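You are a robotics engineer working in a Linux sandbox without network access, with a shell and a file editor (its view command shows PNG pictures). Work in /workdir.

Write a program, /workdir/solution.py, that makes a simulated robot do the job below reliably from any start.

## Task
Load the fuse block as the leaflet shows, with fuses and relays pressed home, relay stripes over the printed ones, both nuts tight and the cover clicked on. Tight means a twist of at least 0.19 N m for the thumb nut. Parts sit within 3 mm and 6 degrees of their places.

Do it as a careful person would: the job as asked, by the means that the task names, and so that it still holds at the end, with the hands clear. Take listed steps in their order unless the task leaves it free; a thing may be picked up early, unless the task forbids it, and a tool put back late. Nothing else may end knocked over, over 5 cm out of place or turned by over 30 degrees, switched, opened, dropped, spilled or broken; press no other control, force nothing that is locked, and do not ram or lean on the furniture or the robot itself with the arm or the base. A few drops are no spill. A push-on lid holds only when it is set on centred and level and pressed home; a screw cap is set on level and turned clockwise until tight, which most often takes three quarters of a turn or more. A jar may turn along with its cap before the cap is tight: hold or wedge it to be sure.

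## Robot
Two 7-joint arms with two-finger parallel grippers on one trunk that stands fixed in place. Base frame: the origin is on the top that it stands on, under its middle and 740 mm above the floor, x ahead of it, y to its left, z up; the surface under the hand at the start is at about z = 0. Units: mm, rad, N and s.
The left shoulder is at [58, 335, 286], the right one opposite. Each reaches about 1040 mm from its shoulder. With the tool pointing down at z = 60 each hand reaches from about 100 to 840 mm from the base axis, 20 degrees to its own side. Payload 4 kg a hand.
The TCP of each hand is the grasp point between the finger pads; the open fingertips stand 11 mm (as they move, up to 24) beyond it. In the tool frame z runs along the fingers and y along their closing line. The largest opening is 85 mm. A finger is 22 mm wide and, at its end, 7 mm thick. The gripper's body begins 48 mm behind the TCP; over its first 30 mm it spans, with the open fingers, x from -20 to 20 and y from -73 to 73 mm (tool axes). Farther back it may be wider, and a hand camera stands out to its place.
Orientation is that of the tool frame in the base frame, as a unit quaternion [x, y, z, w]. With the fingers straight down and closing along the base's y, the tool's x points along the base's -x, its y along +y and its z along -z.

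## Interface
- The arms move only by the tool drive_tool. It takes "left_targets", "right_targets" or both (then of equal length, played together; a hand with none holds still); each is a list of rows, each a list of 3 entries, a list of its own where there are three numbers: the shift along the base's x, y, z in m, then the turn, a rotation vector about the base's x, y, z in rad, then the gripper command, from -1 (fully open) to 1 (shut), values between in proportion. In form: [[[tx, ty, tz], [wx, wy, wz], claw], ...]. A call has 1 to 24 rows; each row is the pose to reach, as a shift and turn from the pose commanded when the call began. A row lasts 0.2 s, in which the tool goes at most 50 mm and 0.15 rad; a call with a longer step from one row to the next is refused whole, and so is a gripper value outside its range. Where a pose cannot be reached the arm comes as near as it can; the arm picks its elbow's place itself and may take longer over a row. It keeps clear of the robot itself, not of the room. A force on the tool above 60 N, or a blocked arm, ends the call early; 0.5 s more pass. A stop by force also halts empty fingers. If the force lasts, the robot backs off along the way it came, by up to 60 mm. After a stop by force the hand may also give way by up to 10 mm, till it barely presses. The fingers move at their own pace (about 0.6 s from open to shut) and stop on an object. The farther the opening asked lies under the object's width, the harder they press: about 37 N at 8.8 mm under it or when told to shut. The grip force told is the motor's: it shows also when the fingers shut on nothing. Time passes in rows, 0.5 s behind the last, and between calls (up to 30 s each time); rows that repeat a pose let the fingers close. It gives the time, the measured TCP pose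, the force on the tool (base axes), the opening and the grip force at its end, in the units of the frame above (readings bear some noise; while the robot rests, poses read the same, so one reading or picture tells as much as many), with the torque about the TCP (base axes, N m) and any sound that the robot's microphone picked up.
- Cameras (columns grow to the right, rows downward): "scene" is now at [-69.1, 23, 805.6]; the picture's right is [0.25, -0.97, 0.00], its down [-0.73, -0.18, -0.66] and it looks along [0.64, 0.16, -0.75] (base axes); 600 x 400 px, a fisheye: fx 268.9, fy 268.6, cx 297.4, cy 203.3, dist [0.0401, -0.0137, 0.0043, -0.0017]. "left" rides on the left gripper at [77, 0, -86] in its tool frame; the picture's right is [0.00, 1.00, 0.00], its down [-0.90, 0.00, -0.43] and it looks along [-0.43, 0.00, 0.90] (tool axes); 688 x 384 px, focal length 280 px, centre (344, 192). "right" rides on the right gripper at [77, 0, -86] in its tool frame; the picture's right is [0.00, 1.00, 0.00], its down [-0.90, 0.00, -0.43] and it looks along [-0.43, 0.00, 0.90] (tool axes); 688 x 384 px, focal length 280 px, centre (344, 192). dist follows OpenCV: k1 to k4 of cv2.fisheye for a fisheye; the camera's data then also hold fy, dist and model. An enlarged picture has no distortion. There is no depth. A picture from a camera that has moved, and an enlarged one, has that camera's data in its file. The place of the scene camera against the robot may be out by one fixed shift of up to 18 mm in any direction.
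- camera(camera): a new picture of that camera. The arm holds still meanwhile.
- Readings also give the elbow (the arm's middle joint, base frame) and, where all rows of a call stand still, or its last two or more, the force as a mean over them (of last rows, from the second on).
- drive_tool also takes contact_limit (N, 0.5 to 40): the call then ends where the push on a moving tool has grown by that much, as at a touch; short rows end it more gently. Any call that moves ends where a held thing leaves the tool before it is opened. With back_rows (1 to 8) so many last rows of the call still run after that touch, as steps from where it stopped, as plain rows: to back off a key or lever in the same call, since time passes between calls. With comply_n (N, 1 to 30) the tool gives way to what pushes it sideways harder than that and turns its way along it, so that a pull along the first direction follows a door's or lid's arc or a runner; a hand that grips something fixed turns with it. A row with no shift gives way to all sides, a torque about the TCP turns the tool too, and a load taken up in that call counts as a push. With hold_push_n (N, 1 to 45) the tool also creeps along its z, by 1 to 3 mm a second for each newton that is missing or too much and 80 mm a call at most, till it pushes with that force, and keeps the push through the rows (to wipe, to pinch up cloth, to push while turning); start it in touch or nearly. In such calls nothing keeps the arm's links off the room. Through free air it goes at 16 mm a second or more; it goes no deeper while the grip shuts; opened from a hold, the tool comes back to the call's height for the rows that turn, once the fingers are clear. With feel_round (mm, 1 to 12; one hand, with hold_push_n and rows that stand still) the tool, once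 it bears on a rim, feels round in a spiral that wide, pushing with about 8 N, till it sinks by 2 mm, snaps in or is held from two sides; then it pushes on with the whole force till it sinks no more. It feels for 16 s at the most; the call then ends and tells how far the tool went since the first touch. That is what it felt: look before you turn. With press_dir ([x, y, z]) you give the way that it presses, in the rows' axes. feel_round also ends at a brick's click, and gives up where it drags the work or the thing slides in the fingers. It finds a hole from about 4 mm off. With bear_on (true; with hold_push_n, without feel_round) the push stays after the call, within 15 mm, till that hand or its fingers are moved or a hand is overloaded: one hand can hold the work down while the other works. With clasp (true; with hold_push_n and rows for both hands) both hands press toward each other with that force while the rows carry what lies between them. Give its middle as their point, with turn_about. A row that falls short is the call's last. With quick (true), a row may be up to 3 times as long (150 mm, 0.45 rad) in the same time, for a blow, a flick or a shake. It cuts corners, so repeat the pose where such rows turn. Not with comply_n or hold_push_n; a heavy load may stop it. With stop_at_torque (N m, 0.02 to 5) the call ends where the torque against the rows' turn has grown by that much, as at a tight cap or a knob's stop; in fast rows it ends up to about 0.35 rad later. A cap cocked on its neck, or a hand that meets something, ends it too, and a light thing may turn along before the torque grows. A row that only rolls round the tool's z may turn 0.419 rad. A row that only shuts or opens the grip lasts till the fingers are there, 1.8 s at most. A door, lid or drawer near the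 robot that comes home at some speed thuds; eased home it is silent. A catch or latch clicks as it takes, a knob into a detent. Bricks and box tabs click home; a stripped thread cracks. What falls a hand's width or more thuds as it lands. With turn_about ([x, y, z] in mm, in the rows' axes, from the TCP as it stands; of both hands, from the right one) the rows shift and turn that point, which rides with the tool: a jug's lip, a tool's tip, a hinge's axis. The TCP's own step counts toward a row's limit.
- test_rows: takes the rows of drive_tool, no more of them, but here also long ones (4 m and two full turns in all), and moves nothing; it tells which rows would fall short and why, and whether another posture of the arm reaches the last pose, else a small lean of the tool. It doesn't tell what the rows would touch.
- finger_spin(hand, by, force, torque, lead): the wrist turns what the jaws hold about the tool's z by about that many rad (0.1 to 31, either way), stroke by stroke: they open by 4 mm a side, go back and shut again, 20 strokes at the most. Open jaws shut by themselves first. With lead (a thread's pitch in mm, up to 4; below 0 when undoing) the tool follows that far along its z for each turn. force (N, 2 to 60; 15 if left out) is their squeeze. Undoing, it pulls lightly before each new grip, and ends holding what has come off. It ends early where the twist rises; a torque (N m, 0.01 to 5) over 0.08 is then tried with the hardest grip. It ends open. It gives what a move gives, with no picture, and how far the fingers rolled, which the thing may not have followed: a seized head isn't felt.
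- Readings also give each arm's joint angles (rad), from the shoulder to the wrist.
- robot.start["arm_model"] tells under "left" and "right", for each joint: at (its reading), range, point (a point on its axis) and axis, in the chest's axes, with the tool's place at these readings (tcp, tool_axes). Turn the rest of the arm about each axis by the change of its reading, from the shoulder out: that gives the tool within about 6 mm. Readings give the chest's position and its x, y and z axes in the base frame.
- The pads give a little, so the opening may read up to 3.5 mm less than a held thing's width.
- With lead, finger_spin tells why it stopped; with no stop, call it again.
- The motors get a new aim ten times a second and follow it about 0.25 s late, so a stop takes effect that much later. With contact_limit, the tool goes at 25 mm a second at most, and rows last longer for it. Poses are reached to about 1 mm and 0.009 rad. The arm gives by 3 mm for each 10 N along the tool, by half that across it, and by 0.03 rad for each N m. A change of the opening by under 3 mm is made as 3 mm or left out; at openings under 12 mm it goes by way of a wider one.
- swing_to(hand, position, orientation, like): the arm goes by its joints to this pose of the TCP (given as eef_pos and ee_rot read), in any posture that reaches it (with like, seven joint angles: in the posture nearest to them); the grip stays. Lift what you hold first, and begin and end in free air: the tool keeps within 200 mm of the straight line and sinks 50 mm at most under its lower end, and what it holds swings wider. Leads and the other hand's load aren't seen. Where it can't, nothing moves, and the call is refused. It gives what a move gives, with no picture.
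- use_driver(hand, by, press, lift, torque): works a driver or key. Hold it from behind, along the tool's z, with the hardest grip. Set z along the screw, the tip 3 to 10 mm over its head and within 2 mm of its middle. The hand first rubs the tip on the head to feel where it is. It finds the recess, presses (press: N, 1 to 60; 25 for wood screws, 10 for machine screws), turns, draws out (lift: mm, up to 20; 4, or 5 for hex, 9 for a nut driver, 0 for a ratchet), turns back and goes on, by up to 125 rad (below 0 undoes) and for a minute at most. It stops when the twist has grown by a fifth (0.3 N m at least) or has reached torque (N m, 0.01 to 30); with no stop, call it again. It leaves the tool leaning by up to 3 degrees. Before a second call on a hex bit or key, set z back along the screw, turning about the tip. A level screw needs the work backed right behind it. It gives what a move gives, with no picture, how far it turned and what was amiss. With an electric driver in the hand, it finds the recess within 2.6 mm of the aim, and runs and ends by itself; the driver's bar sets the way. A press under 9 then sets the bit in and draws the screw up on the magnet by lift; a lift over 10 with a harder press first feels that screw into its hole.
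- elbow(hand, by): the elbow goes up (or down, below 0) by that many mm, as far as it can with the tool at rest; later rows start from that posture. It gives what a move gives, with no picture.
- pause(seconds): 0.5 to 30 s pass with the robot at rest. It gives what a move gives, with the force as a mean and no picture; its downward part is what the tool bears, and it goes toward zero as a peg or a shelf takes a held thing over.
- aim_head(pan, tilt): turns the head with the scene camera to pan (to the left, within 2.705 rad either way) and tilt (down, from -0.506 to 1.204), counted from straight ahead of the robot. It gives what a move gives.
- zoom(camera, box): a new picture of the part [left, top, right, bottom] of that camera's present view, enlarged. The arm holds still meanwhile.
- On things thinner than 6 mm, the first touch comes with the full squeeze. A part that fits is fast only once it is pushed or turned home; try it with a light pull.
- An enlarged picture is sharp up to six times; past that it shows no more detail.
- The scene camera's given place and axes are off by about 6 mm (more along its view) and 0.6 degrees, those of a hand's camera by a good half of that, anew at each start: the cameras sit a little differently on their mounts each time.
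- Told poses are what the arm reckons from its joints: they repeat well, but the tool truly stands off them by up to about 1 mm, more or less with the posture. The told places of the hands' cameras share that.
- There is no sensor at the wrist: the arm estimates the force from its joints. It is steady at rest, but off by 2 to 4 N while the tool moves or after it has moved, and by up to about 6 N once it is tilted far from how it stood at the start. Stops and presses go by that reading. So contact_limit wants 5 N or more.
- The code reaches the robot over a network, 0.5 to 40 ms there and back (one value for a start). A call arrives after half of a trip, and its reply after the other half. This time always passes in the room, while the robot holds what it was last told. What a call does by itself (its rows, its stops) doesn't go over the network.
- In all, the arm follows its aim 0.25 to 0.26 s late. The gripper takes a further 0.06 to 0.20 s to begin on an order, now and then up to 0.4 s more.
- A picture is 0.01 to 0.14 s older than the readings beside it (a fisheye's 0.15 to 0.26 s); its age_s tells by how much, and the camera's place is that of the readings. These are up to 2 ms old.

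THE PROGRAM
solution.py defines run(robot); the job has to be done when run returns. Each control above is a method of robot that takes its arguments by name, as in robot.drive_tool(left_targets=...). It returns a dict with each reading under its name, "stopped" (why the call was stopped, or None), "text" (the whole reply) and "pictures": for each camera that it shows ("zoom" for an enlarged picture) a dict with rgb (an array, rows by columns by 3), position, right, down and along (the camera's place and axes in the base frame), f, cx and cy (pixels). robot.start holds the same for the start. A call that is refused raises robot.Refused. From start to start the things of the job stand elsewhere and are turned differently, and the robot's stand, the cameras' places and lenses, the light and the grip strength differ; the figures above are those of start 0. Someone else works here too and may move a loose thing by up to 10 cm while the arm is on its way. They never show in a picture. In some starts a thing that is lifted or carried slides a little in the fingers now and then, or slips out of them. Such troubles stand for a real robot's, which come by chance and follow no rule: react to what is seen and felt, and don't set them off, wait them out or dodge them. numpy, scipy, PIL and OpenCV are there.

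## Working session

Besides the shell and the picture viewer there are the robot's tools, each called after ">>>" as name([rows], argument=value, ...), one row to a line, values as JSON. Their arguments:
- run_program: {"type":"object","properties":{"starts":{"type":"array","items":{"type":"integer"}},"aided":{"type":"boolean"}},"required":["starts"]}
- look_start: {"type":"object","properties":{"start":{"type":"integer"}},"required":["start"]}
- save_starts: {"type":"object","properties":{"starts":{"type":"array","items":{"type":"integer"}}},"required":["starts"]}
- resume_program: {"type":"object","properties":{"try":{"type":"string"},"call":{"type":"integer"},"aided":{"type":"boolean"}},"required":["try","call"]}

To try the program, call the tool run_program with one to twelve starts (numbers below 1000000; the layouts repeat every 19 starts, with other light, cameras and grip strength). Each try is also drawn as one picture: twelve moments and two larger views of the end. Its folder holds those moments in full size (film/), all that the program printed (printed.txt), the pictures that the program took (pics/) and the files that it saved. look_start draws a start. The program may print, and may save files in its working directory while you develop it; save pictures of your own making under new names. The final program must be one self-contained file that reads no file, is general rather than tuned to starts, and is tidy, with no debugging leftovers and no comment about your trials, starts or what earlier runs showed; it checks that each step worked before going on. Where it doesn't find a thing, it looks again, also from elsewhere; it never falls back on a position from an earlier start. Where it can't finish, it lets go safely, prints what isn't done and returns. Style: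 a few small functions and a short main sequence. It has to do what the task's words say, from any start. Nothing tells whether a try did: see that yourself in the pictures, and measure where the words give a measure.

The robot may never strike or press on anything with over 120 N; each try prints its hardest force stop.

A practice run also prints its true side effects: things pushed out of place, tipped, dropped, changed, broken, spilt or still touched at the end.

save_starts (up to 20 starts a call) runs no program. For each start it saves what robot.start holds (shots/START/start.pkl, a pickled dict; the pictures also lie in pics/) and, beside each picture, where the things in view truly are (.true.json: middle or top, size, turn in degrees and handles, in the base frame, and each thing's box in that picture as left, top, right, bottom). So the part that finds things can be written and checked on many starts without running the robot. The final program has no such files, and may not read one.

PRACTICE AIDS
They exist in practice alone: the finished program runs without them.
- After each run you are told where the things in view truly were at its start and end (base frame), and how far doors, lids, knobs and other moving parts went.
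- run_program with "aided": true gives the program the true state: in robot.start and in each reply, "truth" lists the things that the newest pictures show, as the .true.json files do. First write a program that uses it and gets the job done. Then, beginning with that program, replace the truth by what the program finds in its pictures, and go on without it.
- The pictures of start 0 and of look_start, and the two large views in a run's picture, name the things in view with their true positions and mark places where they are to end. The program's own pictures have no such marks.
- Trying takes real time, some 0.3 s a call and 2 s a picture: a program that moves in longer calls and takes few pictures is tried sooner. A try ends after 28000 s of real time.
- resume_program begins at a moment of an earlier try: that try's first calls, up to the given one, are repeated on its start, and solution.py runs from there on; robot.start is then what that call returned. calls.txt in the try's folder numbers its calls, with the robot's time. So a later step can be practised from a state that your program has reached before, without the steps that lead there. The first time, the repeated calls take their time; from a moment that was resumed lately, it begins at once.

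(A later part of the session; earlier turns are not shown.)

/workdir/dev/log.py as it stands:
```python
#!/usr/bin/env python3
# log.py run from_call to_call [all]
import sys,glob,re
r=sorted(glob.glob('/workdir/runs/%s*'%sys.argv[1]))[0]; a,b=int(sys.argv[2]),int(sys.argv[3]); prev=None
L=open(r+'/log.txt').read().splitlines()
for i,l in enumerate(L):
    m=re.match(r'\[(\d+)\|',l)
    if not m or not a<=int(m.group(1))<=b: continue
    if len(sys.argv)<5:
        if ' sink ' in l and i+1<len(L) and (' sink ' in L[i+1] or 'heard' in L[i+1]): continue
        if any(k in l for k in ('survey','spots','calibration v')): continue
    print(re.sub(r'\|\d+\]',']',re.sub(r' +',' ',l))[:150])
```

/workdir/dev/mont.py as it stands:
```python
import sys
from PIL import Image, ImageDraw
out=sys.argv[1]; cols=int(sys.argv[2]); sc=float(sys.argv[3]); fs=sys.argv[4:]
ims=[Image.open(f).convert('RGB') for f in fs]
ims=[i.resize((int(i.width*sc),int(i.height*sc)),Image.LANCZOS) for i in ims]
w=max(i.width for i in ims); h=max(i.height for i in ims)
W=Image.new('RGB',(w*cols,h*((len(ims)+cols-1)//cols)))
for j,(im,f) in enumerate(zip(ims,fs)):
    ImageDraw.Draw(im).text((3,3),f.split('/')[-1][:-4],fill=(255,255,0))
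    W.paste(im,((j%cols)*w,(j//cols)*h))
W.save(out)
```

```bash
cd /workdir; python3 dev/log.py 033_start29 2715 2750 | cut -c1-120; python3 dev/log.py 033_start28 2290 2330 | cut -c1-120;  python3 dev/log.py 033_start21 885 905 | cut -c1-120; python3 dev/log.py 033_start21 1710 1850 | grep -v "block d"| cut -c1-120
```

```text
[2727] examine d377 q 0.7 at [250.4 24.3 12.5] up [-0. -0. -1.] 149.13 0.71661526 0
[2727] PLAN fuse puller left w 18.0 m 6 z [-0.71 0.02 -0.7 ] landing (array([182., -38., 6.]), array([-1., -0., -0.]))
[2733] pick d378 q 0.36 at [249.6 23.8 15.7] up [-0. -0. -1.] 2 [ 0.11 0.05 -0.99]
[2733] PRINT fuse puller: the part is no longer there
[2744] examine d380 q 0.67 at [250.6 24.3 12.5] up [-0. -0. -1.] 129.17 0.6207209 0
[2744] PLAN fuse puller left w 18.0 m 6 z [-0.71 0.03 -0.71] landing (array([182., -38., 6.]), array([-1., -0., -0.]))
[2750] pick d381 q 0.35 at [249.4 24.3 12.4] up [-0. -0. -1.] 2 [-0.01 0.07 -1. ]
[2750] PRINT fuse puller: the part is no longer there
[2300] examine d306 q 0.56 at [ 147.3 -258.7 12.5] up [-0. -0. -1.] 147.53 0.69821 0
[2300] PLAN fuse puller right w 18.0 m 6 z [ 0.12 -0.7 -0.7 ] landing (array([ 398., -488., 6.]), array([-1., -0., -0.])
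[2311] pick d307 q 0.35 at [ 144.9 -258. 14.4] up [-0. -0. -1.] 2 [ 0.03 -0.07 -1. ]
[2311] PRINT fuse puller: the part is no longer there
[2324] examine d309 q 0.54 at [ 148.1 -258.5 12.5] up [-0. -0. -1.] 145.95 0.6996813 0
[2324] PLAN fuse puller right w 12.0 m 6 z [-0.7 -0.13 -0.7 ] landing (array([ 398., -488., 9.]), array([0., 1., 0.]))
[889] examine d143 q 0.23 at [72.9 18.9 49. ] up [0. 0. 1.] 57.82 0.06646893 22
[896] examine d144 q 0.54 at [ 120.4 -264.4 13.9] up [1. 0. 0.] 650.72 0.62200946 0
[896] PLAN relay 3 right w 38.01 m 3 z [-0.66 -0.26 -0.71] landing (array([ 101., -161., 14.]), array([1., 0., 0.]))
[905] call right drive_tool right hand out of reach, approached as far as the arm can: row 1 (row 1: the arm would meet 
[1721] examine d250 q 0.83 at [ 342.4 -202.5 7. ] up [0. 0. 1.] 284.54 0.78536296 0
[1721] PLAN nut 2 right w 26.0 m 3 z [ 0.27 -0.66 -0.71] landing (array([ 380., -260., 0.]), array([0., 0., 1.]))
[1727] pick d251 q 0.71 at [ 342.1 -201.9 6.9] up [0. 0. 1.] 1 [0. 0. 1.]
[1729] call right drive_tool stopped in row 9 (right hand): CONTACT
[1729] PRINT nut 2: the fingers came down on something
[1740] examine d253 q 0.91 at [ 342.3 -202.6 7. ] up [0. 0. 1.] 298.43 0.8271301 0
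[1740] PLAN nut 2 right w 26.0 m 3 z [ 0.1 -0.24 -0.97] landing (array([ 380., -260., 0.]), array([0., 0., 1.]))
[1744] pick d254 q 0.55 at [ 342.2 -202.8 7.1] up [0. 0. 1.] 1 [ 0. -0. 1.]
[1761] examine d256 q 0.9 at [ 380.6 -260.6 7. ] up [0. 0. 1.] 293.57 0.8080719 0
[1761] PLAN nut 2 right w 26.0 m 6 z [-0. -0. -1.] landing None
[1764] pick d257 q 0.56 at [ 381.1 -260.6 7.1] up [0. 0. 1.] 1 [-0. -0. 1.]
[1771] in hand d259 q 0.61 at [361.3 -72.1 64.7] up [0. 0. 1.] [ 1.4 -0.8 0. 0.2 3.1 0. ]
[1774] touch -2.26 [-0.17 0.95 -2.26] [-1.2 4.5 1.3]
[1774] pressed 0 [ 0.34 -0.98 -2.36] [-1.2 4.5 1.3]
[1777] seated d261 q 0.56 at [359.5 -73.4 38.2] up [0. 0. 1.] [-0. -0. -5. 0. -0. -0.]
[1783] holder left -1 [ 0.14 -0.15 -9.15] [ 0.1 3. 24.1]
[1785] seated d263 q 0.51 at [359.5 -73.4 38. ] up [0. 0. 1.] [-0. -0. -5.4 0. -0. 0. ]
[1790] stroke 0.3 6.1 14.8 [-2.5 -0.2 14.5] 0.07 [ 0.2 3.1 24. ]
[1795] stroke 0.5 5.7 14.0 [-3.5 -1.2 14.2] 0.02 [ 0.3 2.9 23.8]
[1800] stroke 0.5 5.5 15.4 [-0.6 1.7 10.8] 0.05 [ 0.4 2.9 23.6]
[1805] stroke 0.6 4.8 13.8 [-1.6 -0.5 9.5] 0.0 [ 0.7 2.3 23.8]
[1810] stroke 0.9 5.4 13.1 [-2.6 0.7 10.7] 0.1 [ 0.2 3.2 24.9]
[1815] stroke 0.8 5.1 13.3 [-0.8 1.8 9.8] 0.13 [ 0.6 2.1 23.2]
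[1819] seated d265 q 0.32 at [360.1 -73.7 37.4] up [0. 0. 1.] [-0. 0. -6. 0. -0. -0.]
[1819] PRINT nut 2: the part is not in its seat
[1834] examine d267 q 0.68 at [ 239.7 -451.1 7. ] up [0. 0. 1.] 141.14 0.38332036 0
[1834] PLAN nut 2 right w 26.0 m 6 z [-0.67 -0.22 -0.71] landing (array([ 230., -320., 0.]), array([0., 0., 1.]))
[1840] pick d268 q 0.13 at [ 242.5 -453.8 9.6] up [0. 0. 1.] 2 [ 0.03 -0.13 0.99]
[1840] PRINT nut 2: the part is no longer there
[1849] examine d270 q 0.65 at [ 240.7 -451. 15.4] up [0. 0. 1.] 159.46 0.40462765 9
[1849] PLAN nut 2 right w 26.0 m 6 z [-0.21 0.16 -0.97] landing (array([ 230., -290., 0.]), array([0., 0., 1.]))
```

```bash
cd /workdir; f() { ls runs/033_start$1/d$2_*; }; python3 dev/mont.py pics/m.png 3 0.66 $(f 29 377) $(f 29 378) $(f 28 306) $(f 28 307) $(f 21 144) $(f 21 145) $(f 21 259) $(f 21 261) $(f 21 265) $(f 21 267) $(f 21 268) $(f 21 250)
```

```text
(no output)
```

View /workdir/pics/m.png

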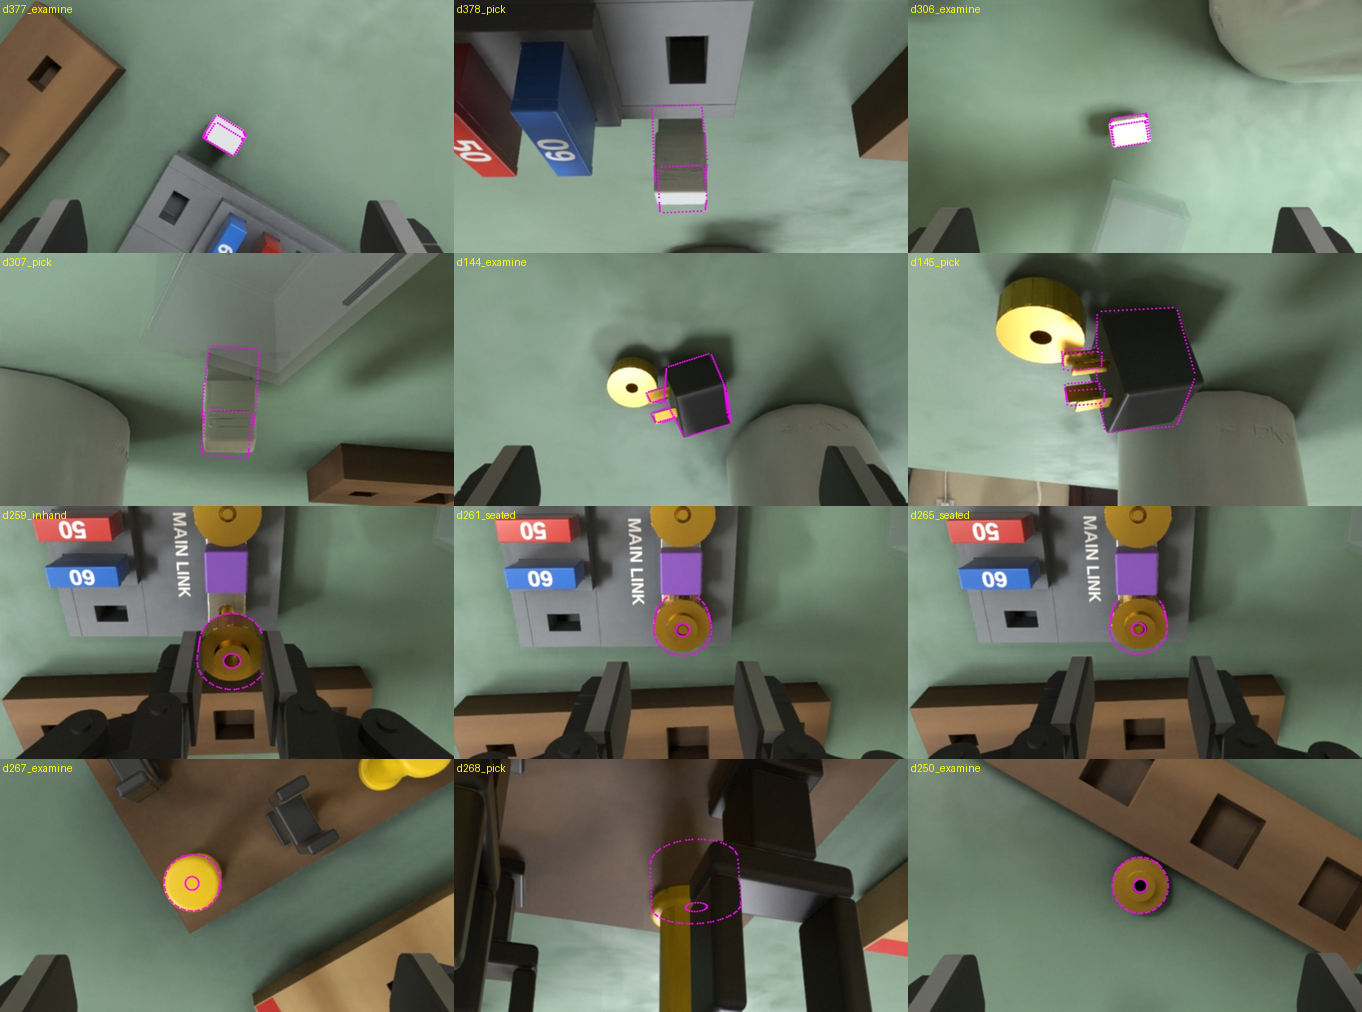

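```bash
cd /workdir; python3 dev/log.py 033_start27 270 560 all | grep -v "block d"| cut -c1-130 | head -50; echo; python3 dev/log.py 033_start29 430 520 all | cut -c1-130 | head -24; echo; python3 dev/log.py 033_start31 440 530 all | cut -c1-130 | head -24
```

```text
[275] survey d040 [276.5 38.1 0. -0. -0. -93.9] cpu 16.85
[275] spots 301@417,212 170@402,-422 125@303,-474 115@396,-417 93@301,-471 55@292,-407
[278] examine d041 q 0.9 at [417.4 212.2 4.6] up [1. 0. 0.] 275.58 0.49219373 0
[278] PLAN yellow fuse 5 left w 30.0 m 6 z [-0. -0. -1.] landing (array([470., 299., 5.]), array([1., 0., 0.]))
[281] pick d042 q 0.89 at [417.3 212.2 4.9] up [1. 0. 0.] 1 [ 1. -0. -0.]
[295] survey d043 [276.4 38.1 0. -0. -0. -93.9] cpu 18.28
[295] spots 404@472,308 171@402,-422 124@303,-474 116@396,-417 95@301,-471 55@292,-407
[298] examine d044 q 0.94 at [470.5 309.3 4.6] up [1. 0. 0.] 429.95 0.7788995 0
[298] PLAN yellow fuse 5 left w 30.0 m 6 z [ 0. 0. -1.] landing None
[301] pick d045 q 0.72 at [470.6 309.4 4.7] up [1. 0. 0.] 1 [ 1. -0. 0.]
[315] in hand d046 q 0.78 at [528.9 362.2 137. ] up [0. 0. 1.] [-0.6 0.6 -0.2 0.4 1. -0.2]
[326] in hand d048 q 0.64 at [246. 55.5 80.6] up [0. 0. 1.] [-2.9 -0.6 -0.3 -0.7 -1.4 -0.2]
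[329] call right drive_tool stopped in row 10 (right hand): CONTACT
[330] touch 11.59 [0.56 0.62 9.79] [-1. 0. 4.3]
[331] in hand d050 q 0.68 at [246.1 54.1 44.3] up [0. 0. 1.] [-1. 0.1 0. 0. -1.1 -0.2]
[334] call right drive_tool stopped in row 4 (right hand): CONTACT
[335] touch 10.8 [-0.73 0.23 9.8 ] [-1.2 -0.6 12.1]
[336] call right drive_tool the right tool went since the first touch: [0.1, 0.3, -2.6]
[336] felt [-0.63 0.43 7.3 ] [-2.2 2.3 8.2]
[338] in hand d052 q 0.79 at [245.4 46.7 76.5] up [0. 0. 1.] [ 3.1 0.2 -0.2 -0.2 -2.6 -0.8]
[341] call right drive_tool stopped in row 5 (right hand): CONTACT
[342] touch 31.7 [ 0.62 6.69 31.6 ] [-1.1 -1.5 11.3]
[343] in hand d054 q 0.56 at [245.6 83.4 58.2] up [0. 0. 1.] [ 12.1 0.1 -0.3 -0. -15.3 0.2]
[346] call right drive_tool stopped in row 4 (right hand): CONTACT
[347] touch 24.36 [ 0.58 0.89 24.26] [-0.9 -4.1 8.9]
[348] call right drive_tool the right tool went since the first touch: [3.3, 8.2, -16.8] | stopped in row 2 (right hand): it sank 
[348] felt [3.78 8.89 7.56] [ 0.3 -1.6 2.7]
[350] in hand d056 q 0.88 at [249.1 91.7 83.5] up [0. 0. 1.] [ 4.9 -0.5 2.1 0.2 -14.5 0.2]
[353] call right drive_tool stopped in row 9 (right hand): CONTACT
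[354] touch 13.57 [ 0.02 1.92 13.37] [-0.4 -4.2 8. ]
[355] in hand d058 q 0.92 at [245.1 87.1 44.9] up [0. 0. 1.] [ 0.5 0.4 -0.3 0. -0.4 0.1]
[358] call right drive_tool stopped in row 3 (right hand): CONTACT
[359] touch 12.07 [-0.2 2.24 11.77] [-1.4 -3.7 10.2]
[360] call right drive_tool the right tool went since the first touch: [0.4, 4.7, -4.3] | stopped in row 2 (right hand): it sank a
[360] felt [0.2 6.84 7.47] [-0.6 -1.9 2.2]
[362] in hand d060 q 0.96 at [244.7 91.4 81.3] up [0. 0. 1.] [-0.2 -0.3 0.4 0. 0.2 -0.3]
[365] call right drive_tool stopped in row 10 (right hand): CONTACT
[366] touch 12.23 [-0.04 1.42 12.23] [ 0.4 -3.2 9.2]
[367] in hand d062 q 0.94 at [244.9 86.7 45.3] up [0. 0. 1.] [-0.2 0.2 0.1 -0. -0.2 -0.1]
[370] call right drive_tool stopped in row 3 (right hand): CONTACT
[371] touch 12.42 [ 0.14 2.47 12.32] [ 0. -3.5 9. ]
[372] call right drive_tool the right tool went since the first touch: [0.0, 4.5, -4.4] | stopped in row 2 (right hand): it sank a
[372] felt [0.14 6.77 7.92] [ 0.4 -1.3 1.3]
[373] PRINT yellow fuse 5: the part does not go in
[388] survey d063 [274.9 30.7 0. -0. -0. -92.2] cpu 23.27
[388] spots 170@402,-422 126@303,-474 116@396,-417 97@301,-470 55@292,-407 43@295,-411
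[391] examine d064 q 0.33 at [ 377.5 -399.1 15. ] up [0. 1. 0.] 24.23 0.087305374 0
[394] examine d065 q 0.03 at [ 289.5 -449.6 24. ] up [0. 1. 0.] -88.22 -0.3042028 9
[397] examine d066 q 0.04 at [ 288.7 -399.9 36.7] up [0. 1. 0.] -97.45 -0.35237375 22
[400] spots 174@412,-393 134@403,-393 91@303,-391 82@303,-453 59@294,-450 59@294,-397

[432] call right drive_tool stopped in row 10 (right hand): CONTACT
[433] touch 14.3 [ 0.44 0.67 14.3 ] [-0.9 -1.2 10.9]
[434] block d075 q 0.98 [-0.5 0.5 0.1 0.3 -0. 0. ]
[434] in hand d076 q 0.83 at [299. 149.9 45.1] up [0. 0. 1.] [ 1.3 0.1 -0. -0. 0.2 0.1]
[437] call right drive_tool stopped in row 5 (right hand): CONTACT
[438] touch 4.59 [ 0.3 -1.12 4.49] [-1.5 -2.8 10.7]
[439] call right drive_tool heard: snap
[439] pressed 1 [-3.76 -0.3 1.46] [-1.6 -4.7 16.7]
[442] block d077 q 0.98 [ 0.4 -0.3 0.4 0. 0. 0. ]
[442] seated d078 q 0.62 at [298.6 150.8 32.8] up [0. 0. 1.] [-0. 0. -0.7 -0. -0. 0. ]
[448] survey d079 [329.8 119.4 0. 0. 0. -89.4] cpu 25.76
[448] spots 132@462,-317 93@454,-311 57@358,-365 56@364,-368 40@262,-363
[451] examine d080 q 0.0 at [ 439. -298.5 23.1] up [0. 0. 1.] -29.32 -0.11274189 0
[454] examine d081 q 0.08 at [ 339.1 -353.5 15. ] up [0. 1. 0.] -61.3 -0.24844849 0
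[457] examine d082 q 0.31 at [ 246.7 -353.7 15. ] up [0. 1. 0.] 1.98 0.008526509 0
[462] spots 400@204,237
[468] examine d083 q 0.23 at [211.2 234.5 23. ] up [0. 0. 1.] -60.14 -0.20352624 0
[473] spots 84@361,-280 75@369,-274 21@346,-348
[476] examine d084 q 0.42 at [ 339.1 -303.8 15. ] up [0. 1. 0.] 68.49 0.24343479 0
[479] examine d085 q 0.12 at [ 345.2 -354.3 15. ] up [0. 1. 0.] -48.63 -0.20855427 0
[485] spots
[492] spots 108@207,235
[499] spots 148@364,-367 117@253,-362 103@361,-365 88@249,-358 84@346,-302 65@366,-307
[505] examine d086 q 0.43 at [ 339.6 -301.6 15. ] up [0. 1. 0.] 40.16 0.16525288 0

[440] spots
[445] spots
[448] spots
[448] PRINT green fuse 7: the part is not in sight
[454] survey d072 [319.5 45.8 0. 0. 0. -86.9] cpu 26.3
[454] spots
[458] spots
[463] spots
[468] spots
[471] spots
[479] spots
[482] spots
[488] spots
[491] spots
[496] spots
[499] spots
[499] PRINT green fuse 7: the part is not in sight
[505] survey d073 [319.8 45.8 0. 0. 0. -87. ] cpu 28.7
[505] spots
[508] spots
[513] spots
[518] spots
[521] spots
[529] spots
```

```bash
cd /workdir; wc -l src/*; ls dev; ls runs | tail -20
```

```text
  101 src/10_geometry.py
   70 src/20_shapes.py
   48 src/25_job.py
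   97 src/30_camera.py
   90 src/40_fit.py
  107 src/42_search.py
  308 src/50_arm.py
  229 src/60_bench.py
  184 src/70_plan.py
  308 src/80_do.py
   64 src/90_main.py
 1606 total
_emb.py
base.py
blk.pkl
blk.py
cal.py
collect.py
common.py
cov.pkl
draw.py
e1.py
e2.py
e3.py
e4.py
e5.py
ed.py
fit.py
hooks.py
last.sh
log.py
m.sh
mk.sh
mont.py
off.py
plans.py
res.py
src_before_ctx
t1.py
t10.py
t11.py
t12.py
t13.py
t14.py
t15.py
t16.py
t17.py
t2.py
t3.py
t4.py
t5.py
t6.py
t7.py
t8.py
t9.py
touch.py
x1.py
x2.py
x3.py
x4.py
x5.py
x6.py
x7.py
xb.py
y1.py
y2.py
y3.py
y4.py
y5.py
y6.py
y7.py
032_start1
033_start21
033_start24
033_start27
033_start28
033_start29
033_start30
033_start31
033_start32
033_start33
033_start35
033_start36
033_start37
034_start29
035_start29
036_start24
037_start31
038_start33
039_start33
040_start29
```

```bash
cd /workdir; cat src/10* src/20* src/25*
```

```text
"""Load the fuse block as its leaflet shows.

The head camera finds the parts; the hand cameras, calibrated on the block, measure them by
fitting their outlines. Fuses and relays lie on their sides, so one hand picks each up and
passes it to the other, which plugs it in from above. Lengths are in mm; poses are 4 x 4.
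"""
from collections import namedtuple
from contextlib import suppress
from itertools import islice, product

import cv2
import numpy as np
from scipy.optimize import least_squares
from scipy.spatial import ConvexHull
from scipy.spatial.distance import cdist
from scipy.spatial.transform import Rotation

DEG = np.pi / 180
X, Y, Z = np.eye(3)


class Trouble(Exception):
    """A step did not work out."""


class Refusal(Trouble):
    """The robot would not make a move."""


# ---------------------------------------------------------------- poses

def shift(x=0.0, y=0.0, z=0.0):
    pose = np.eye(4)
    pose[:3, 3] = x, y, z
    return pose


def turn(vector):
    pose = np.eye(4)
    pose[:3, :3] = cv2.Rodrigues(np.asarray(vector, float))[0]
    return pose


def frame(origin, z, x):
    """The pose at origin with this z axis and an x axis as near to x as can be."""
    z = unit(z)
    x = unit(x - z * np.dot(x, z))
    pose = shift(*origin)
    pose[:3, :3] = np.column_stack([x, np.cross(z, x), z])
    return pose


def spin(degrees):
    return turn(Z * degrees * DEG)


def inverse(pose):
    return np.linalg.inv(pose)


def place(pose, points):
    return np.asarray(points, float) @ pose[:3, :3].T + pose[:3, 3]


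def unit(v):
    v = np.asarray(v, float)
    return v / np.maximum(np.linalg.norm(v, axis=-1, keepdims=True), 1e-9)


def length(v):
    return np.linalg.norm(v, axis=-1)


def heading(angle):
    return np.array([np.cos(angle), np.sin(angle), 0.0])


def bearing(vector):
    return np.arctan2(vector[1], vector[0])


def rotation_between(a, b):
    return Rotation.from_matrix(b[:3, :3] @ a[:3, :3].T).as_rotvec()


def gap(a, b):
    """Distance and angle between two poses."""
    return length(b[:3, 3] - a[:3, 3]), length(rotation_between(a, b))


def nudged(pose, move, rotation=(0, 0, 0)):
    """The pose shifted, and turned about its own origin, in base axes."""
    result = turn(rotation) @ pose
    result[:3, 3] = pose[:3, 3] + move
    return result


def blend(a, b, share):
    return nudged(a, share * (b[:3, 3] - a[:3, 3]), share * rotation_between(a, b))


# ---------------------------------------------------------------- shapes

class Solid:
    """A convex piece of one colour."""

    def __init__(self, colour, corners):
        self.colour, self.corners = colour, np.array(corners, float)
        self.planes = np.unique(ConvexHull(self.corners).equations.round(4), axis=0)
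        self.flat = np.ptp(self.corners[:, 2]) < 0.1

    def shows(self, pose, eye):
        """A flat mark is seen only from above."""
        return not self.flat or place(inverse(pose), eye)[2] > self.corners[0, 2] + 20

    def hides(self, eye, points, margin):
        """Which of the points lie behind it, when it is grown by the margin."""
        rate = (points - eye) @ self.planes[:, :3].T
        share = (margin - self.planes[:, 3] - self.planes[:, :3] @ eye) / np.where(rate == 0, 1e-9, rate)
        enters, leaves = np.where(rate < 0, share, 0).max(1), np.where(rate >= 0, share, 1).min(1)
        return enters < np.minimum(leaves, 1)


def stack(colour, levels, x=0.0, y=0.0):
    """A solid through rectangles, each given as length, width and z."""
    return Solid(colour, [(x + i * a / 2, y + j * b / 2, z)
                          for a, b, z in levels for i, j in product((-1, 1), repeat=2)])


def box(colour, a, b, low, high, x=0.0, y=0.0):
    return stack(colour, [(a, b, low), (a, b, high)], x, y)


def mark(colour, a, b, z, x=0.0, y=0.0):
    return box(colour, a, b, z, z + 0.01, x, y)


def disc(colour, diameter, low, high, x=0.0, y=0.0):
    return Solid(colour, [heading(angle * DEG) * diameter / 2 + (x, y, z)
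                          for angle in range(0, 360, 15) for z in (low, high)])


BALL = Solid(None, unit([corner for corner in product((-1, 0, 1), repeat=3) if any(corner)]))
BLADES = [(7, 1.6, 0, 8), (1.6, 7, 8.4, 0), (1.6, 7, -8.4, 0), (1.6, 7, 0, -7.5)]
SLOTS = [(-92 + 20 * i, -31) for i in range(9)]
SOCKETS = [(-90, 30), (-48, 30), (-6, 30)]
STUDS = [(42, 30), (92, 30)]

BLOCK = ([box("grey", 224, 112, 0, 20), box(None, 181.7, 36, 20, 27, -12, -31),
          mark("dark", 9.6, 16.5, 20, 98, -31)]
         + [mark("dark", 9.7, 29.8, 27, *at) for at in SLOTS]
         + [mark(colour, a, b, 20, x + dx, y + dy) for x, y in SOCKETS
            for colour, (a, b, dx, dy) in [("light", (34.2, 34.2, 0, 0)), ("dark", (31.3, 31.3, 0, 0)),
                                           ("light", (28.9, 3.35, 0, 12.8))]
            + [("dark", blade) for blade in BLADES]]
         + [disc("brass", 18, 20, 28, *at) for at in STUDS])


def fuse_solids(colour):
    return ([stack(colour, [(7.6, 27.4, 0), (8.8, 28.6, 1.5), (9.2, 30, 19.5), (9.2, 30, 22)])]
            + [box("metal", 0.8, 8, -12.3, 0, 0, y) for y in (-8, 8)])


RELAY_SOLIDS = ([box("black", 27.7, 27.7, 0.2, 25.9), mark("white", 25, 4, 26, 0, 10.5)]
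                + [box("brass", a - 0.5, b - 0.5, -12, 0, x, y) for a, b, x, y in BLADES])
LINK_SOLIDS = [box("purple", 18, 18, 2, 15), box("metal", 68, 18, 0, 2)]
NUT_SOLIDS = [disc("brass", 26, 0, 14), disc("dark", 6.3, 14, 14.01)]
PULLER_SOLIDS = [box("white", 12, 18, 13, 38), box("white", 8.8, 15.6, 0, 13)]
COVER_SOLIDS = [box("clear", 187, 41, 0, 30)] + [mark("dark", 120, 1.6, 30.4, 0, y) for y in (-14, 14)]


# ---------------------------------------------------------------- the job

class Kind:
    """A sort of part.

    rests are its axes that may point up while it lies loose, turns the angles at which it fits
    its seat, and tips the level on it down to which the fingers reach when they seat it. If it
    misses its way in, it comes to rest rim mm above its seat. press is the force that clicks it in.
    """

    def __init__(self, solids, rests, turns, tips, rim, press=0):
        self.solids, self.rests, self.turns = solids, rests, turns
        self.tips, self.rim, self.press = tips, rim, press
        self.corners = np.vstack([solid.corners for solid in solids])
        self.middle = solids[0].corners.mean(0)
        self.size = np.ptp(self.corners, axis=0).max()

    def screens(self, pose):
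        """Its solids that hide what lies behind them, each with the pose."""
        return [(solid, pose) for solid in self.solids if not solid.flat and solid.colour != "clear"]


class Step:
    """A part with its seat on the block. A nut goes on down its thread from there."""

    def __init__(self, name, kind, seat, thread=0):
        self.name, self.kind, self.seat, self.home = name, kind, seat, shift(z=-thread) @ seat


FUSE_ORDER = ["yellow", "red", "green", "blue", "yellow", "orange", "green", "red", "blue"]
FUSE = {colour: Kind(fuse_solids(colour), (X, Y, Z, -Z), (0, 180), 11, 12, 26) for colour in FUSE_ORDER}
RELAY = Kind(RELAY_SOLIDS, (X, Y, Z, -X, -Y, -Z), (0,), 14, 11, 26)
LINK = Kind(LINK_SOLIDS, (Z, Y, -Z), (0, 180), 4, 17)
NUT = Kind(NUT_SOLIDS, (Z, X), (0, 90, 180, 270), 4, 9)
PULLER = Kind(PULLER_SOLIDS, (Z, X, Y, -Z), (0, 180), 24, 13)
COVER = Kind(COVER_SOLIDS, (Z,), (0, 180), 12, 7, 30)

STAGES = [
    [Step(f"{colour} fuse {i + 1}", FUSE[colour], shift(*SLOTS[i], 22.5))
     for i, colour in enumerate(FUSE_ORDER)],
    [Step(f"relay {i + 1}", RELAY, shift(*at, 21)) for i, at in enumerate(SOCKETS)],
    [Step("main link", LINK, shift(*np.mean(STUDS, 0), 28))],
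    [Step(f"nut {i + 1}", NUT, shift(*at, 36), 6) for i, at in enumerate(STUDS)],
    [Step("fuse puller", PULLER, shift(98, -31, 7))],
    [Step("cover", COVER, shift(-12, -31, 20))],
]
```

```bash
cd /workdir; cat src/30* src/40* src/42*
```

```text
# ---------------------------------------------------------------- pictures

TABLE = np.array([103, 125, 104], np.float32)
HUES = {"red": (3, 9, 0.3), "orange": (25, 7, 0.56), "brass": (42, 10, 0.42), "yellow": (51, 7, 0.4),
        "green": (130, 20, 0.33), "blue": (217, 18, 0.25), "purple": (273, 20, 0.22),
        "table": (122, 38, 0.075), "metal": (42, 22, 0.1)}          # hue, its spread, least saturation


def ramp(value, zero, one):
    return np.clip((value - zero) / (one - zero), 0, 1)


def likeness(colour, rgb):
    """How well balanced pixels match a named colour, from 0 to 1."""
    hue, saturation, value = np.moveaxis(cv2.cvtColor(rgb, cv2.COLOR_RGB2HSV), -1, 0)
    if colour in HUES:
        middle, spread, least = HUES[colour]
        match = np.exp(-(((hue - middle + 180) % 360 - 180) / spread) ** 4)
        match *= ramp(saturation, 0.7 * least, 1.3 * least)
        if colour in ("table", "metal"):
            match *= ramp(saturation, 0.42, 0.32)
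        return np.maximum(match, likeness("white", rgb)) if colour == "metal" else match
    if colour in ("light", "dark"):
        return np.log(value + 10) * (1.5 if colour == "light" else -1.5)
    if colour in ("clear", "bare"):
        green = 2 - (rgb[..., 0] + rgb[..., 2]) / (rgb[..., 1] + 1)
        veiled = ramp(green, 0.32, 0.26) * ramp(value, 70, 100)
        return likeness("table", rgb) * (veiled if colour == "clear" else 1 - veiled) * ramp(value, 40, 60)
    plain = ramp(saturation, 0.28, 0.18) * (1 - likeness("table", rgb))
    if colour == "black":
        return np.maximum(plain * ramp(value, 135, 75), ramp(value, 90, 65) * ramp(saturation, 0.45, 0.3))
    return plain * (ramp(value, 110, 190) if colour == "white" else ramp(value, 30, 60))


def white_balance(rgb):
    """Gains that bring the green bench top, the commonest colour, to a set tint."""
    pixels = cv2.blur(rgb, (3, 3)).reshape(-1, 3)[::5] + 1.0
    tints, tint = np.log(pixels[:, ::2] / pixels[:, 1:2]), np.array([-0.18, -0.19])
    for reach in (0.16, 0.1, 0.06, 0.06):
        near = length(tints - tint) < reach
        tint = np.median(tints[near], 0)
    return TABLE / np.median(pixels[near], 0)


class View:
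    """One pinhole picture with its camera's pose."""

    def __init__(self, picture, gains=np.ones(3), correction=np.eye(4)):
        self.told = frame(picture["position"], picture["along"], np.array(picture["right"]))
        self.pose = self.told @ correction
        self.f, self.centre = picture["f"], np.array([picture["cx"], picture["cy"]]) - 0.5
        self.rgb = cv2.GaussianBlur((picture["rgb"] * gains).astype(np.float32), (0, 0), 0.8)
        self.size = np.array(self.rgb.shape[1::-1])

    @property
    def eye(self):
        return self.pose[:3, 3]

    def local(self, points):
        return (np.asarray(points, float) - self.eye) @ self.pose[:3, :3]

    def project(self, points):
        q = self.local(points)
        return q[..., :2] / np.maximum(q[..., 2:], 1.0) * self.f + self.centre

    def inside(self, pixels, margin=0):
        return ((pixels >= margin) & (pixels <= self.size - 1 - margin)).all(-1)


class Grid:
    """A map of the table: rows run along y, columns along x."""

    def __init__(self, low, high, cell):
        self.low, self.cell = np.array(low[:2], float), cell
        self.shape = tuple(np.round((np.array(high[:2]) - self.low) / cell).astype(int)[::-1])

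    def points(self, z):
        rows, columns = np.indices(self.shape)
        return np.dstack([self.low[0] + columns * self.cell, self.low[1] + rows * self.cell,
                          np.full(self.shape, float(z))])

    def point(self, pixel, z=0.0):
        return np.append(self.low + np.asarray(pixel) * self.cell, z)

    def pixels(self, points):
        return (np.asarray(points)[..., :2] - self.low) / self.cell

    def read(self, image, points):
        cells = np.clip(np.round(self.pixels(points)).astype(int), 0, np.array(self.shape[::-1]) - 1)
        return image[cells[..., 1], cells[..., 0]]


def sample(image, pixels):
    return cv2.remap(image, pixels.astype(np.float32), None, cv2.INTER_LINEAR,
                     borderMode=cv2.BORDER_REPLICATE)


# ---------------------------------------------------------------- fitting outlines

def outline(solid, pose, view):
    """The corners of a solid that make its silhouette, in order."""
    corners = place(pose, solid.corners)
    return corners[cv2.convexHull(view.project(corners).astype(np.float32), returnPoints=False)[:, 0]]


def edge_points(solids, pose, view, screens, step):
    """Visible points on the silhouettes: where they are, their outward normals, their solids."""
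    points, ahead, owners = [], [], []
    for index, solid in enumerate(solids):
        if not solid.shows(pose, view.eye):
            continue
        ring = outline(solid, pose, view)
        sides = np.roll(ring, -1, 0) - ring
        counts = np.where(length(sides) > 0.6, np.ceil(length(sides) / step), 0).astype(int)
        which = np.repeat(np.arange(len(ring)), counts)
        share = (np.arange(len(which)) - (np.cumsum(counts) - counts)[which] + 1) / (counts[which] + 1)
        points.append(ring[which] + share[:, None] * sides[which])
        ahead.append(points[-1] + 0.1 * unit(sides[which]))
        owners.append(np.full(len(which), index))
    points, ahead, owners = (np.concatenate(each) for each in (points, ahead, owners))
    seen = view.inside(view.project(points), 6)
    blockers = [(s, pose, -0.2) for s in solids if not s.flat and s.colour != "clear"]
    for solid, where, margin in blockers + [(s, where, 0.8) for s, where in screens]:
        back = inverse(where)
        seen &= ~solid.hides(place(back, view.eye), place(back, points), margin)
    along = unit(view.project(ahead) - view.project(points))
    return points[seen], (along[:, ::-1] * (1, -1))[seen], owners[seen]


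def edge_offsets(view, pixels, normals, colours, reach):
    """How far out along each normal the best edge lies, and whether there is one."""
    steps = np.arange(-round(reach) - 2, round(reach) + 2.1, 0.5)
    profiles = sample(view.rgb, pixels[:, None] + normals[:, None] * steps[:, None])
    contrast = length(profiles[:, 2:] - profiles[:, :-2]) / (length(profiles[:, 1:-1]) + 60)
    score = contrast[:, 3:-3] * np.exp(-0.5 * (steps[4:-4] / reach) ** 2)
    for colour in set(colours) - {None}:
        rows = colours == colour
        match = likeness(colour, profiles[rows])
        score[rows] *= np.clip(0.2 + 2 * (match[:, :-8] - match[:, 8:]), 0.02, 1)
    rows, best = np.arange(len(pixels)), score.argmax(1) + 3
    before, peak, after = (contrast[rows, best + k] for k in (-2, 0, 2))
    fine = np.clip(0.5 * (before - after) / np.minimum(before - 2 * peak + after, -1e-6), -1, 1)
    return steps[best + 1] + fine, score.max(1) > 0.008


def fit(solids, guess, views, spread, axes=None, screens=(), step=2.0):
    """Moves the solids till their outlines lie on the pictures' edges.

    spread is how far off the guess may be: three lengths along and three angles (degrees) round
    the axes. Screens are solids, with poses, that hide it. Gives the pose and the share of the
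    outline that was found. A seventh unknown is the halo, in pixels, round the first solid.
    """
    axes = shift(*guess[:3, 3]) if axes is None else axes
    spread, change, pose = np.append(np.array(spread) * (1, 1, 1, DEG, DEG, DEG), 1.0), np.zeros(7), guess
    colours = np.array([solid.colour for solid in solids], object)
    for share in (2, 1.5, 1, 0.6, 0.3, 0, 0):
        rows, misses, count = [np.zeros((0, 7))], [np.zeros(0)], 1
        for view in views:
            points, normals, owners = edge_points(solids, pose, view, screens, step)
            if not len(points):
                continue
            q = view.local(points)
            reach = 2.5 + share * spread[:3].max() * view.f / q[:, 2].mean()
            offsets, found = edge_offsets(view, view.project(points), normals, colours[owners], reach)
            slope = np.column_stack([normals, -(normals * q[:, :2]).sum(1) / q[:, 2]]) * view.f / q[:, 2:]
            slope = slope @ view.pose[:3, :3].T @ axes[:3, :3]
            lever = place(inverse(axes), points)
            rows.append(np.column_stack([slope, np.cross(lever, slope), owners == 0])[found] / (0.2 * reach))
            misses.append((offsets - change[6] * (owners == 0))[found] / (0.2 * reach))
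            count += len(points)
        rows, misses = np.concatenate(rows), np.concatenate(misses)
        change += robust_step(rows, misses, change, spread)
        pose = axes @ shift(*change[:3]) @ turn(change[3:6]) @ inverse(axes) @ guess
    fit.halo = change[6]  #dev
    return pose, (np.abs(misses) < 2.5).sum() / count


def robust_step(rows, misses, change, spread):
    """Least squares that gives little weight to stray edges and keeps near the guess."""
    step = np.zeros_like(change)
    for tolerance in (4, 2, 1, 1, 1):
        weights = 0.2 / (1 + ((misses - rows @ step) / tolerance) ** 2) ** 2
        step = np.linalg.solve(rows.T * weights @ rows + np.diag(spread ** -2.0),
                               rows.T * weights @ misses - change / spread ** 2)
    return step


def calibrate(sightings):
    """The camera's error on its mount, from views of the block and its pose as fitted in each."""
    corners = place(shift(z=20), BLOCK[0].corners * (0.7, 0.7, 0))
    seen = [(view.told, view.local(place(pose, corners))) for view, pose in sightings]
    first = sightings[0][1]

    def unpack(values):
        return shift(*values[:3]) @ turn(values[3:6] / 200), shift(*values[6:8]) @ turn(Z * values[8])

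    def misses(values):
        error, block = unpack(values)
        apart = [place(told @ error, points) - place(block, corners) for told, points in seen]
        return np.append(apart, values[:6] / 10)

    start = np.append(np.zeros(6), [*first[:2, 3], bearing(first[:, 0])])
    return unpack(least_squares(misses, start, loss="soft_l1").x)


# ---------------------------------------------------------------- searching top views

Match = namedtuple("Match", "score share pose")


class TopView:
    """Pictures from one eye, laid out on a map of a level."""

    def __init__(self, views, grid, z):
        self.grid, self.z, self.eye = grid, z, views[0].eye
        self.rgb, self.seen = np.zeros(grid.shape + (3,), np.float32), np.zeros(grid.shape, bool)
        for view in views:
            pixels = view.project(grid.points(z))
            new = view.inside(pixels) & ~self.seen
            self.rgb[new], self.seen = sample(view.rgb, pixels)[new], self.seen | new
        bare = np.dstack([likeness("bare", self.rgb) + 1e-3] * 3)
        self.rgb *= TABLE * self.blur(bare + 0.004, 70) / self.blur(bare * self.rgb + 0.004 * TABLE, 70)
        self.layers = {}

    def blur(self, image, width):
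        return cv2.blur(image.astype(np.float32), (int(width / self.grid.cell) | 1,) * 2)

    def hide(self, cells):
        self.seen, self.layers = self.seen & ~cells, {}

    def layer(self, colour):
        """How much each cell looks like the colour, from -0.5 to 0.5."""
        if colour not in self.layers:
            match = likeness(colour, self.rgb)
            if colour in ("light", "dark"):
                match = np.clip(match - self.blur(match, 9), -0.5, 0.5) + 0.5
            self.layers[colour] = ((match - 0.5) * self.seen).astype(np.float32)
        return self.layers[colour]

    def shadow(self, solid, pose):
        """The polygon of cells that a solid covers."""
        rays = place(pose, solid.corners) - self.eye
        cells = self.grid.pixels(self.eye + rays * (self.z - self.eye[2]) / rays[:, 2:])
        return cv2.convexHull(cells.astype(np.float32))[:, 0]

    def stencils(self, solids, pose):
        """Masks of the cells that each colour would cover, and the cell of their corner."""
        solids = [s for s in solids if s.colour and s.shows(pose, self.eye)]
        solids.sort(key=lambda s: (s.flat, -length(place(pose, s.corners.mean(0)) - self.eye)))
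        shadows = [self.shadow(solid, pose) for solid in solids]
        low, high = np.floor(np.vstack(shadows).min(0)) - 4, np.ceil(np.vstack(shadows).max(0)) + 5
        labels = np.zeros((high - low).astype(int)[::-1], np.uint8)
        colours = ["table"] + sorted({solid.colour for solid in solids})
        for solid, shadow in zip(solids, shadows):
            paint(labels, shadow - low, colours.index(solid.colour))
        masks = {colour: (labels == i).astype(np.float32) for i, colour in enumerate(colours)}
        masks["table"] *= 0.3 * cv2.dilate(1 - masks["table"], np.ones((7, 7)))
        return masks, low

    def search(self, solids, poses, reach):
        """Slides each pose to where the colours match best. Gives the matches, best first."""
        found, cells = [], int(reach / self.grid.cell)
        for pose in poses:
            masks, low = self.stencils(solids, pose)
            size = np.array(masks["table"].shape[::-1]) + 2 * cells
            scores = sum(cv2.matchTemplate(window(self.layer(colour), low - cells, size), mask, cv2.TM_CCORR)
                         for colour, mask in masks.items())
            _, best, _, where = cv2.minMaxLoc(scores)
            share = 2 * best / sum(mask.sum() for mask in masks.values())
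            found.append(Match(best * self.grid.cell ** 2, share,
                               shift(*(np.array(where) - cells) * self.grid.cell) @ pose))
        return sorted(found, key=lambda match: -match.score)


def paint(image, polygon, value):
    cv2.fillConvexPoly(image, np.round(polygon * 16).astype(np.int32), value, shift=4)


def window(image, corner, size):
    move = np.array([[1, 0, -corner[0]], [0, 1, -corner[1]]], float)
    return cv2.warpAffine(image, move, tuple(size.tolist()), flags=cv2.INTER_NEAREST)


def square(point, half, cell=1.0):
    return Grid(point - half, point + half, cell)


def resting(solids, up, point, degrees):
    """The pose with this axis up, lying on the point's level, the body's middle over the point."""
    pose = spin(degrees) @ inverse(frame(np.zeros(3), up, np.roll(up, 1)))
    lowest = min(place(pose, solid.corners)[:, 2].min() for solid in solids)
    return shift(*point - place(pose, solids[0].corners.mean(0)) * (1, 1, 0) - lowest * Z) @ pose
```

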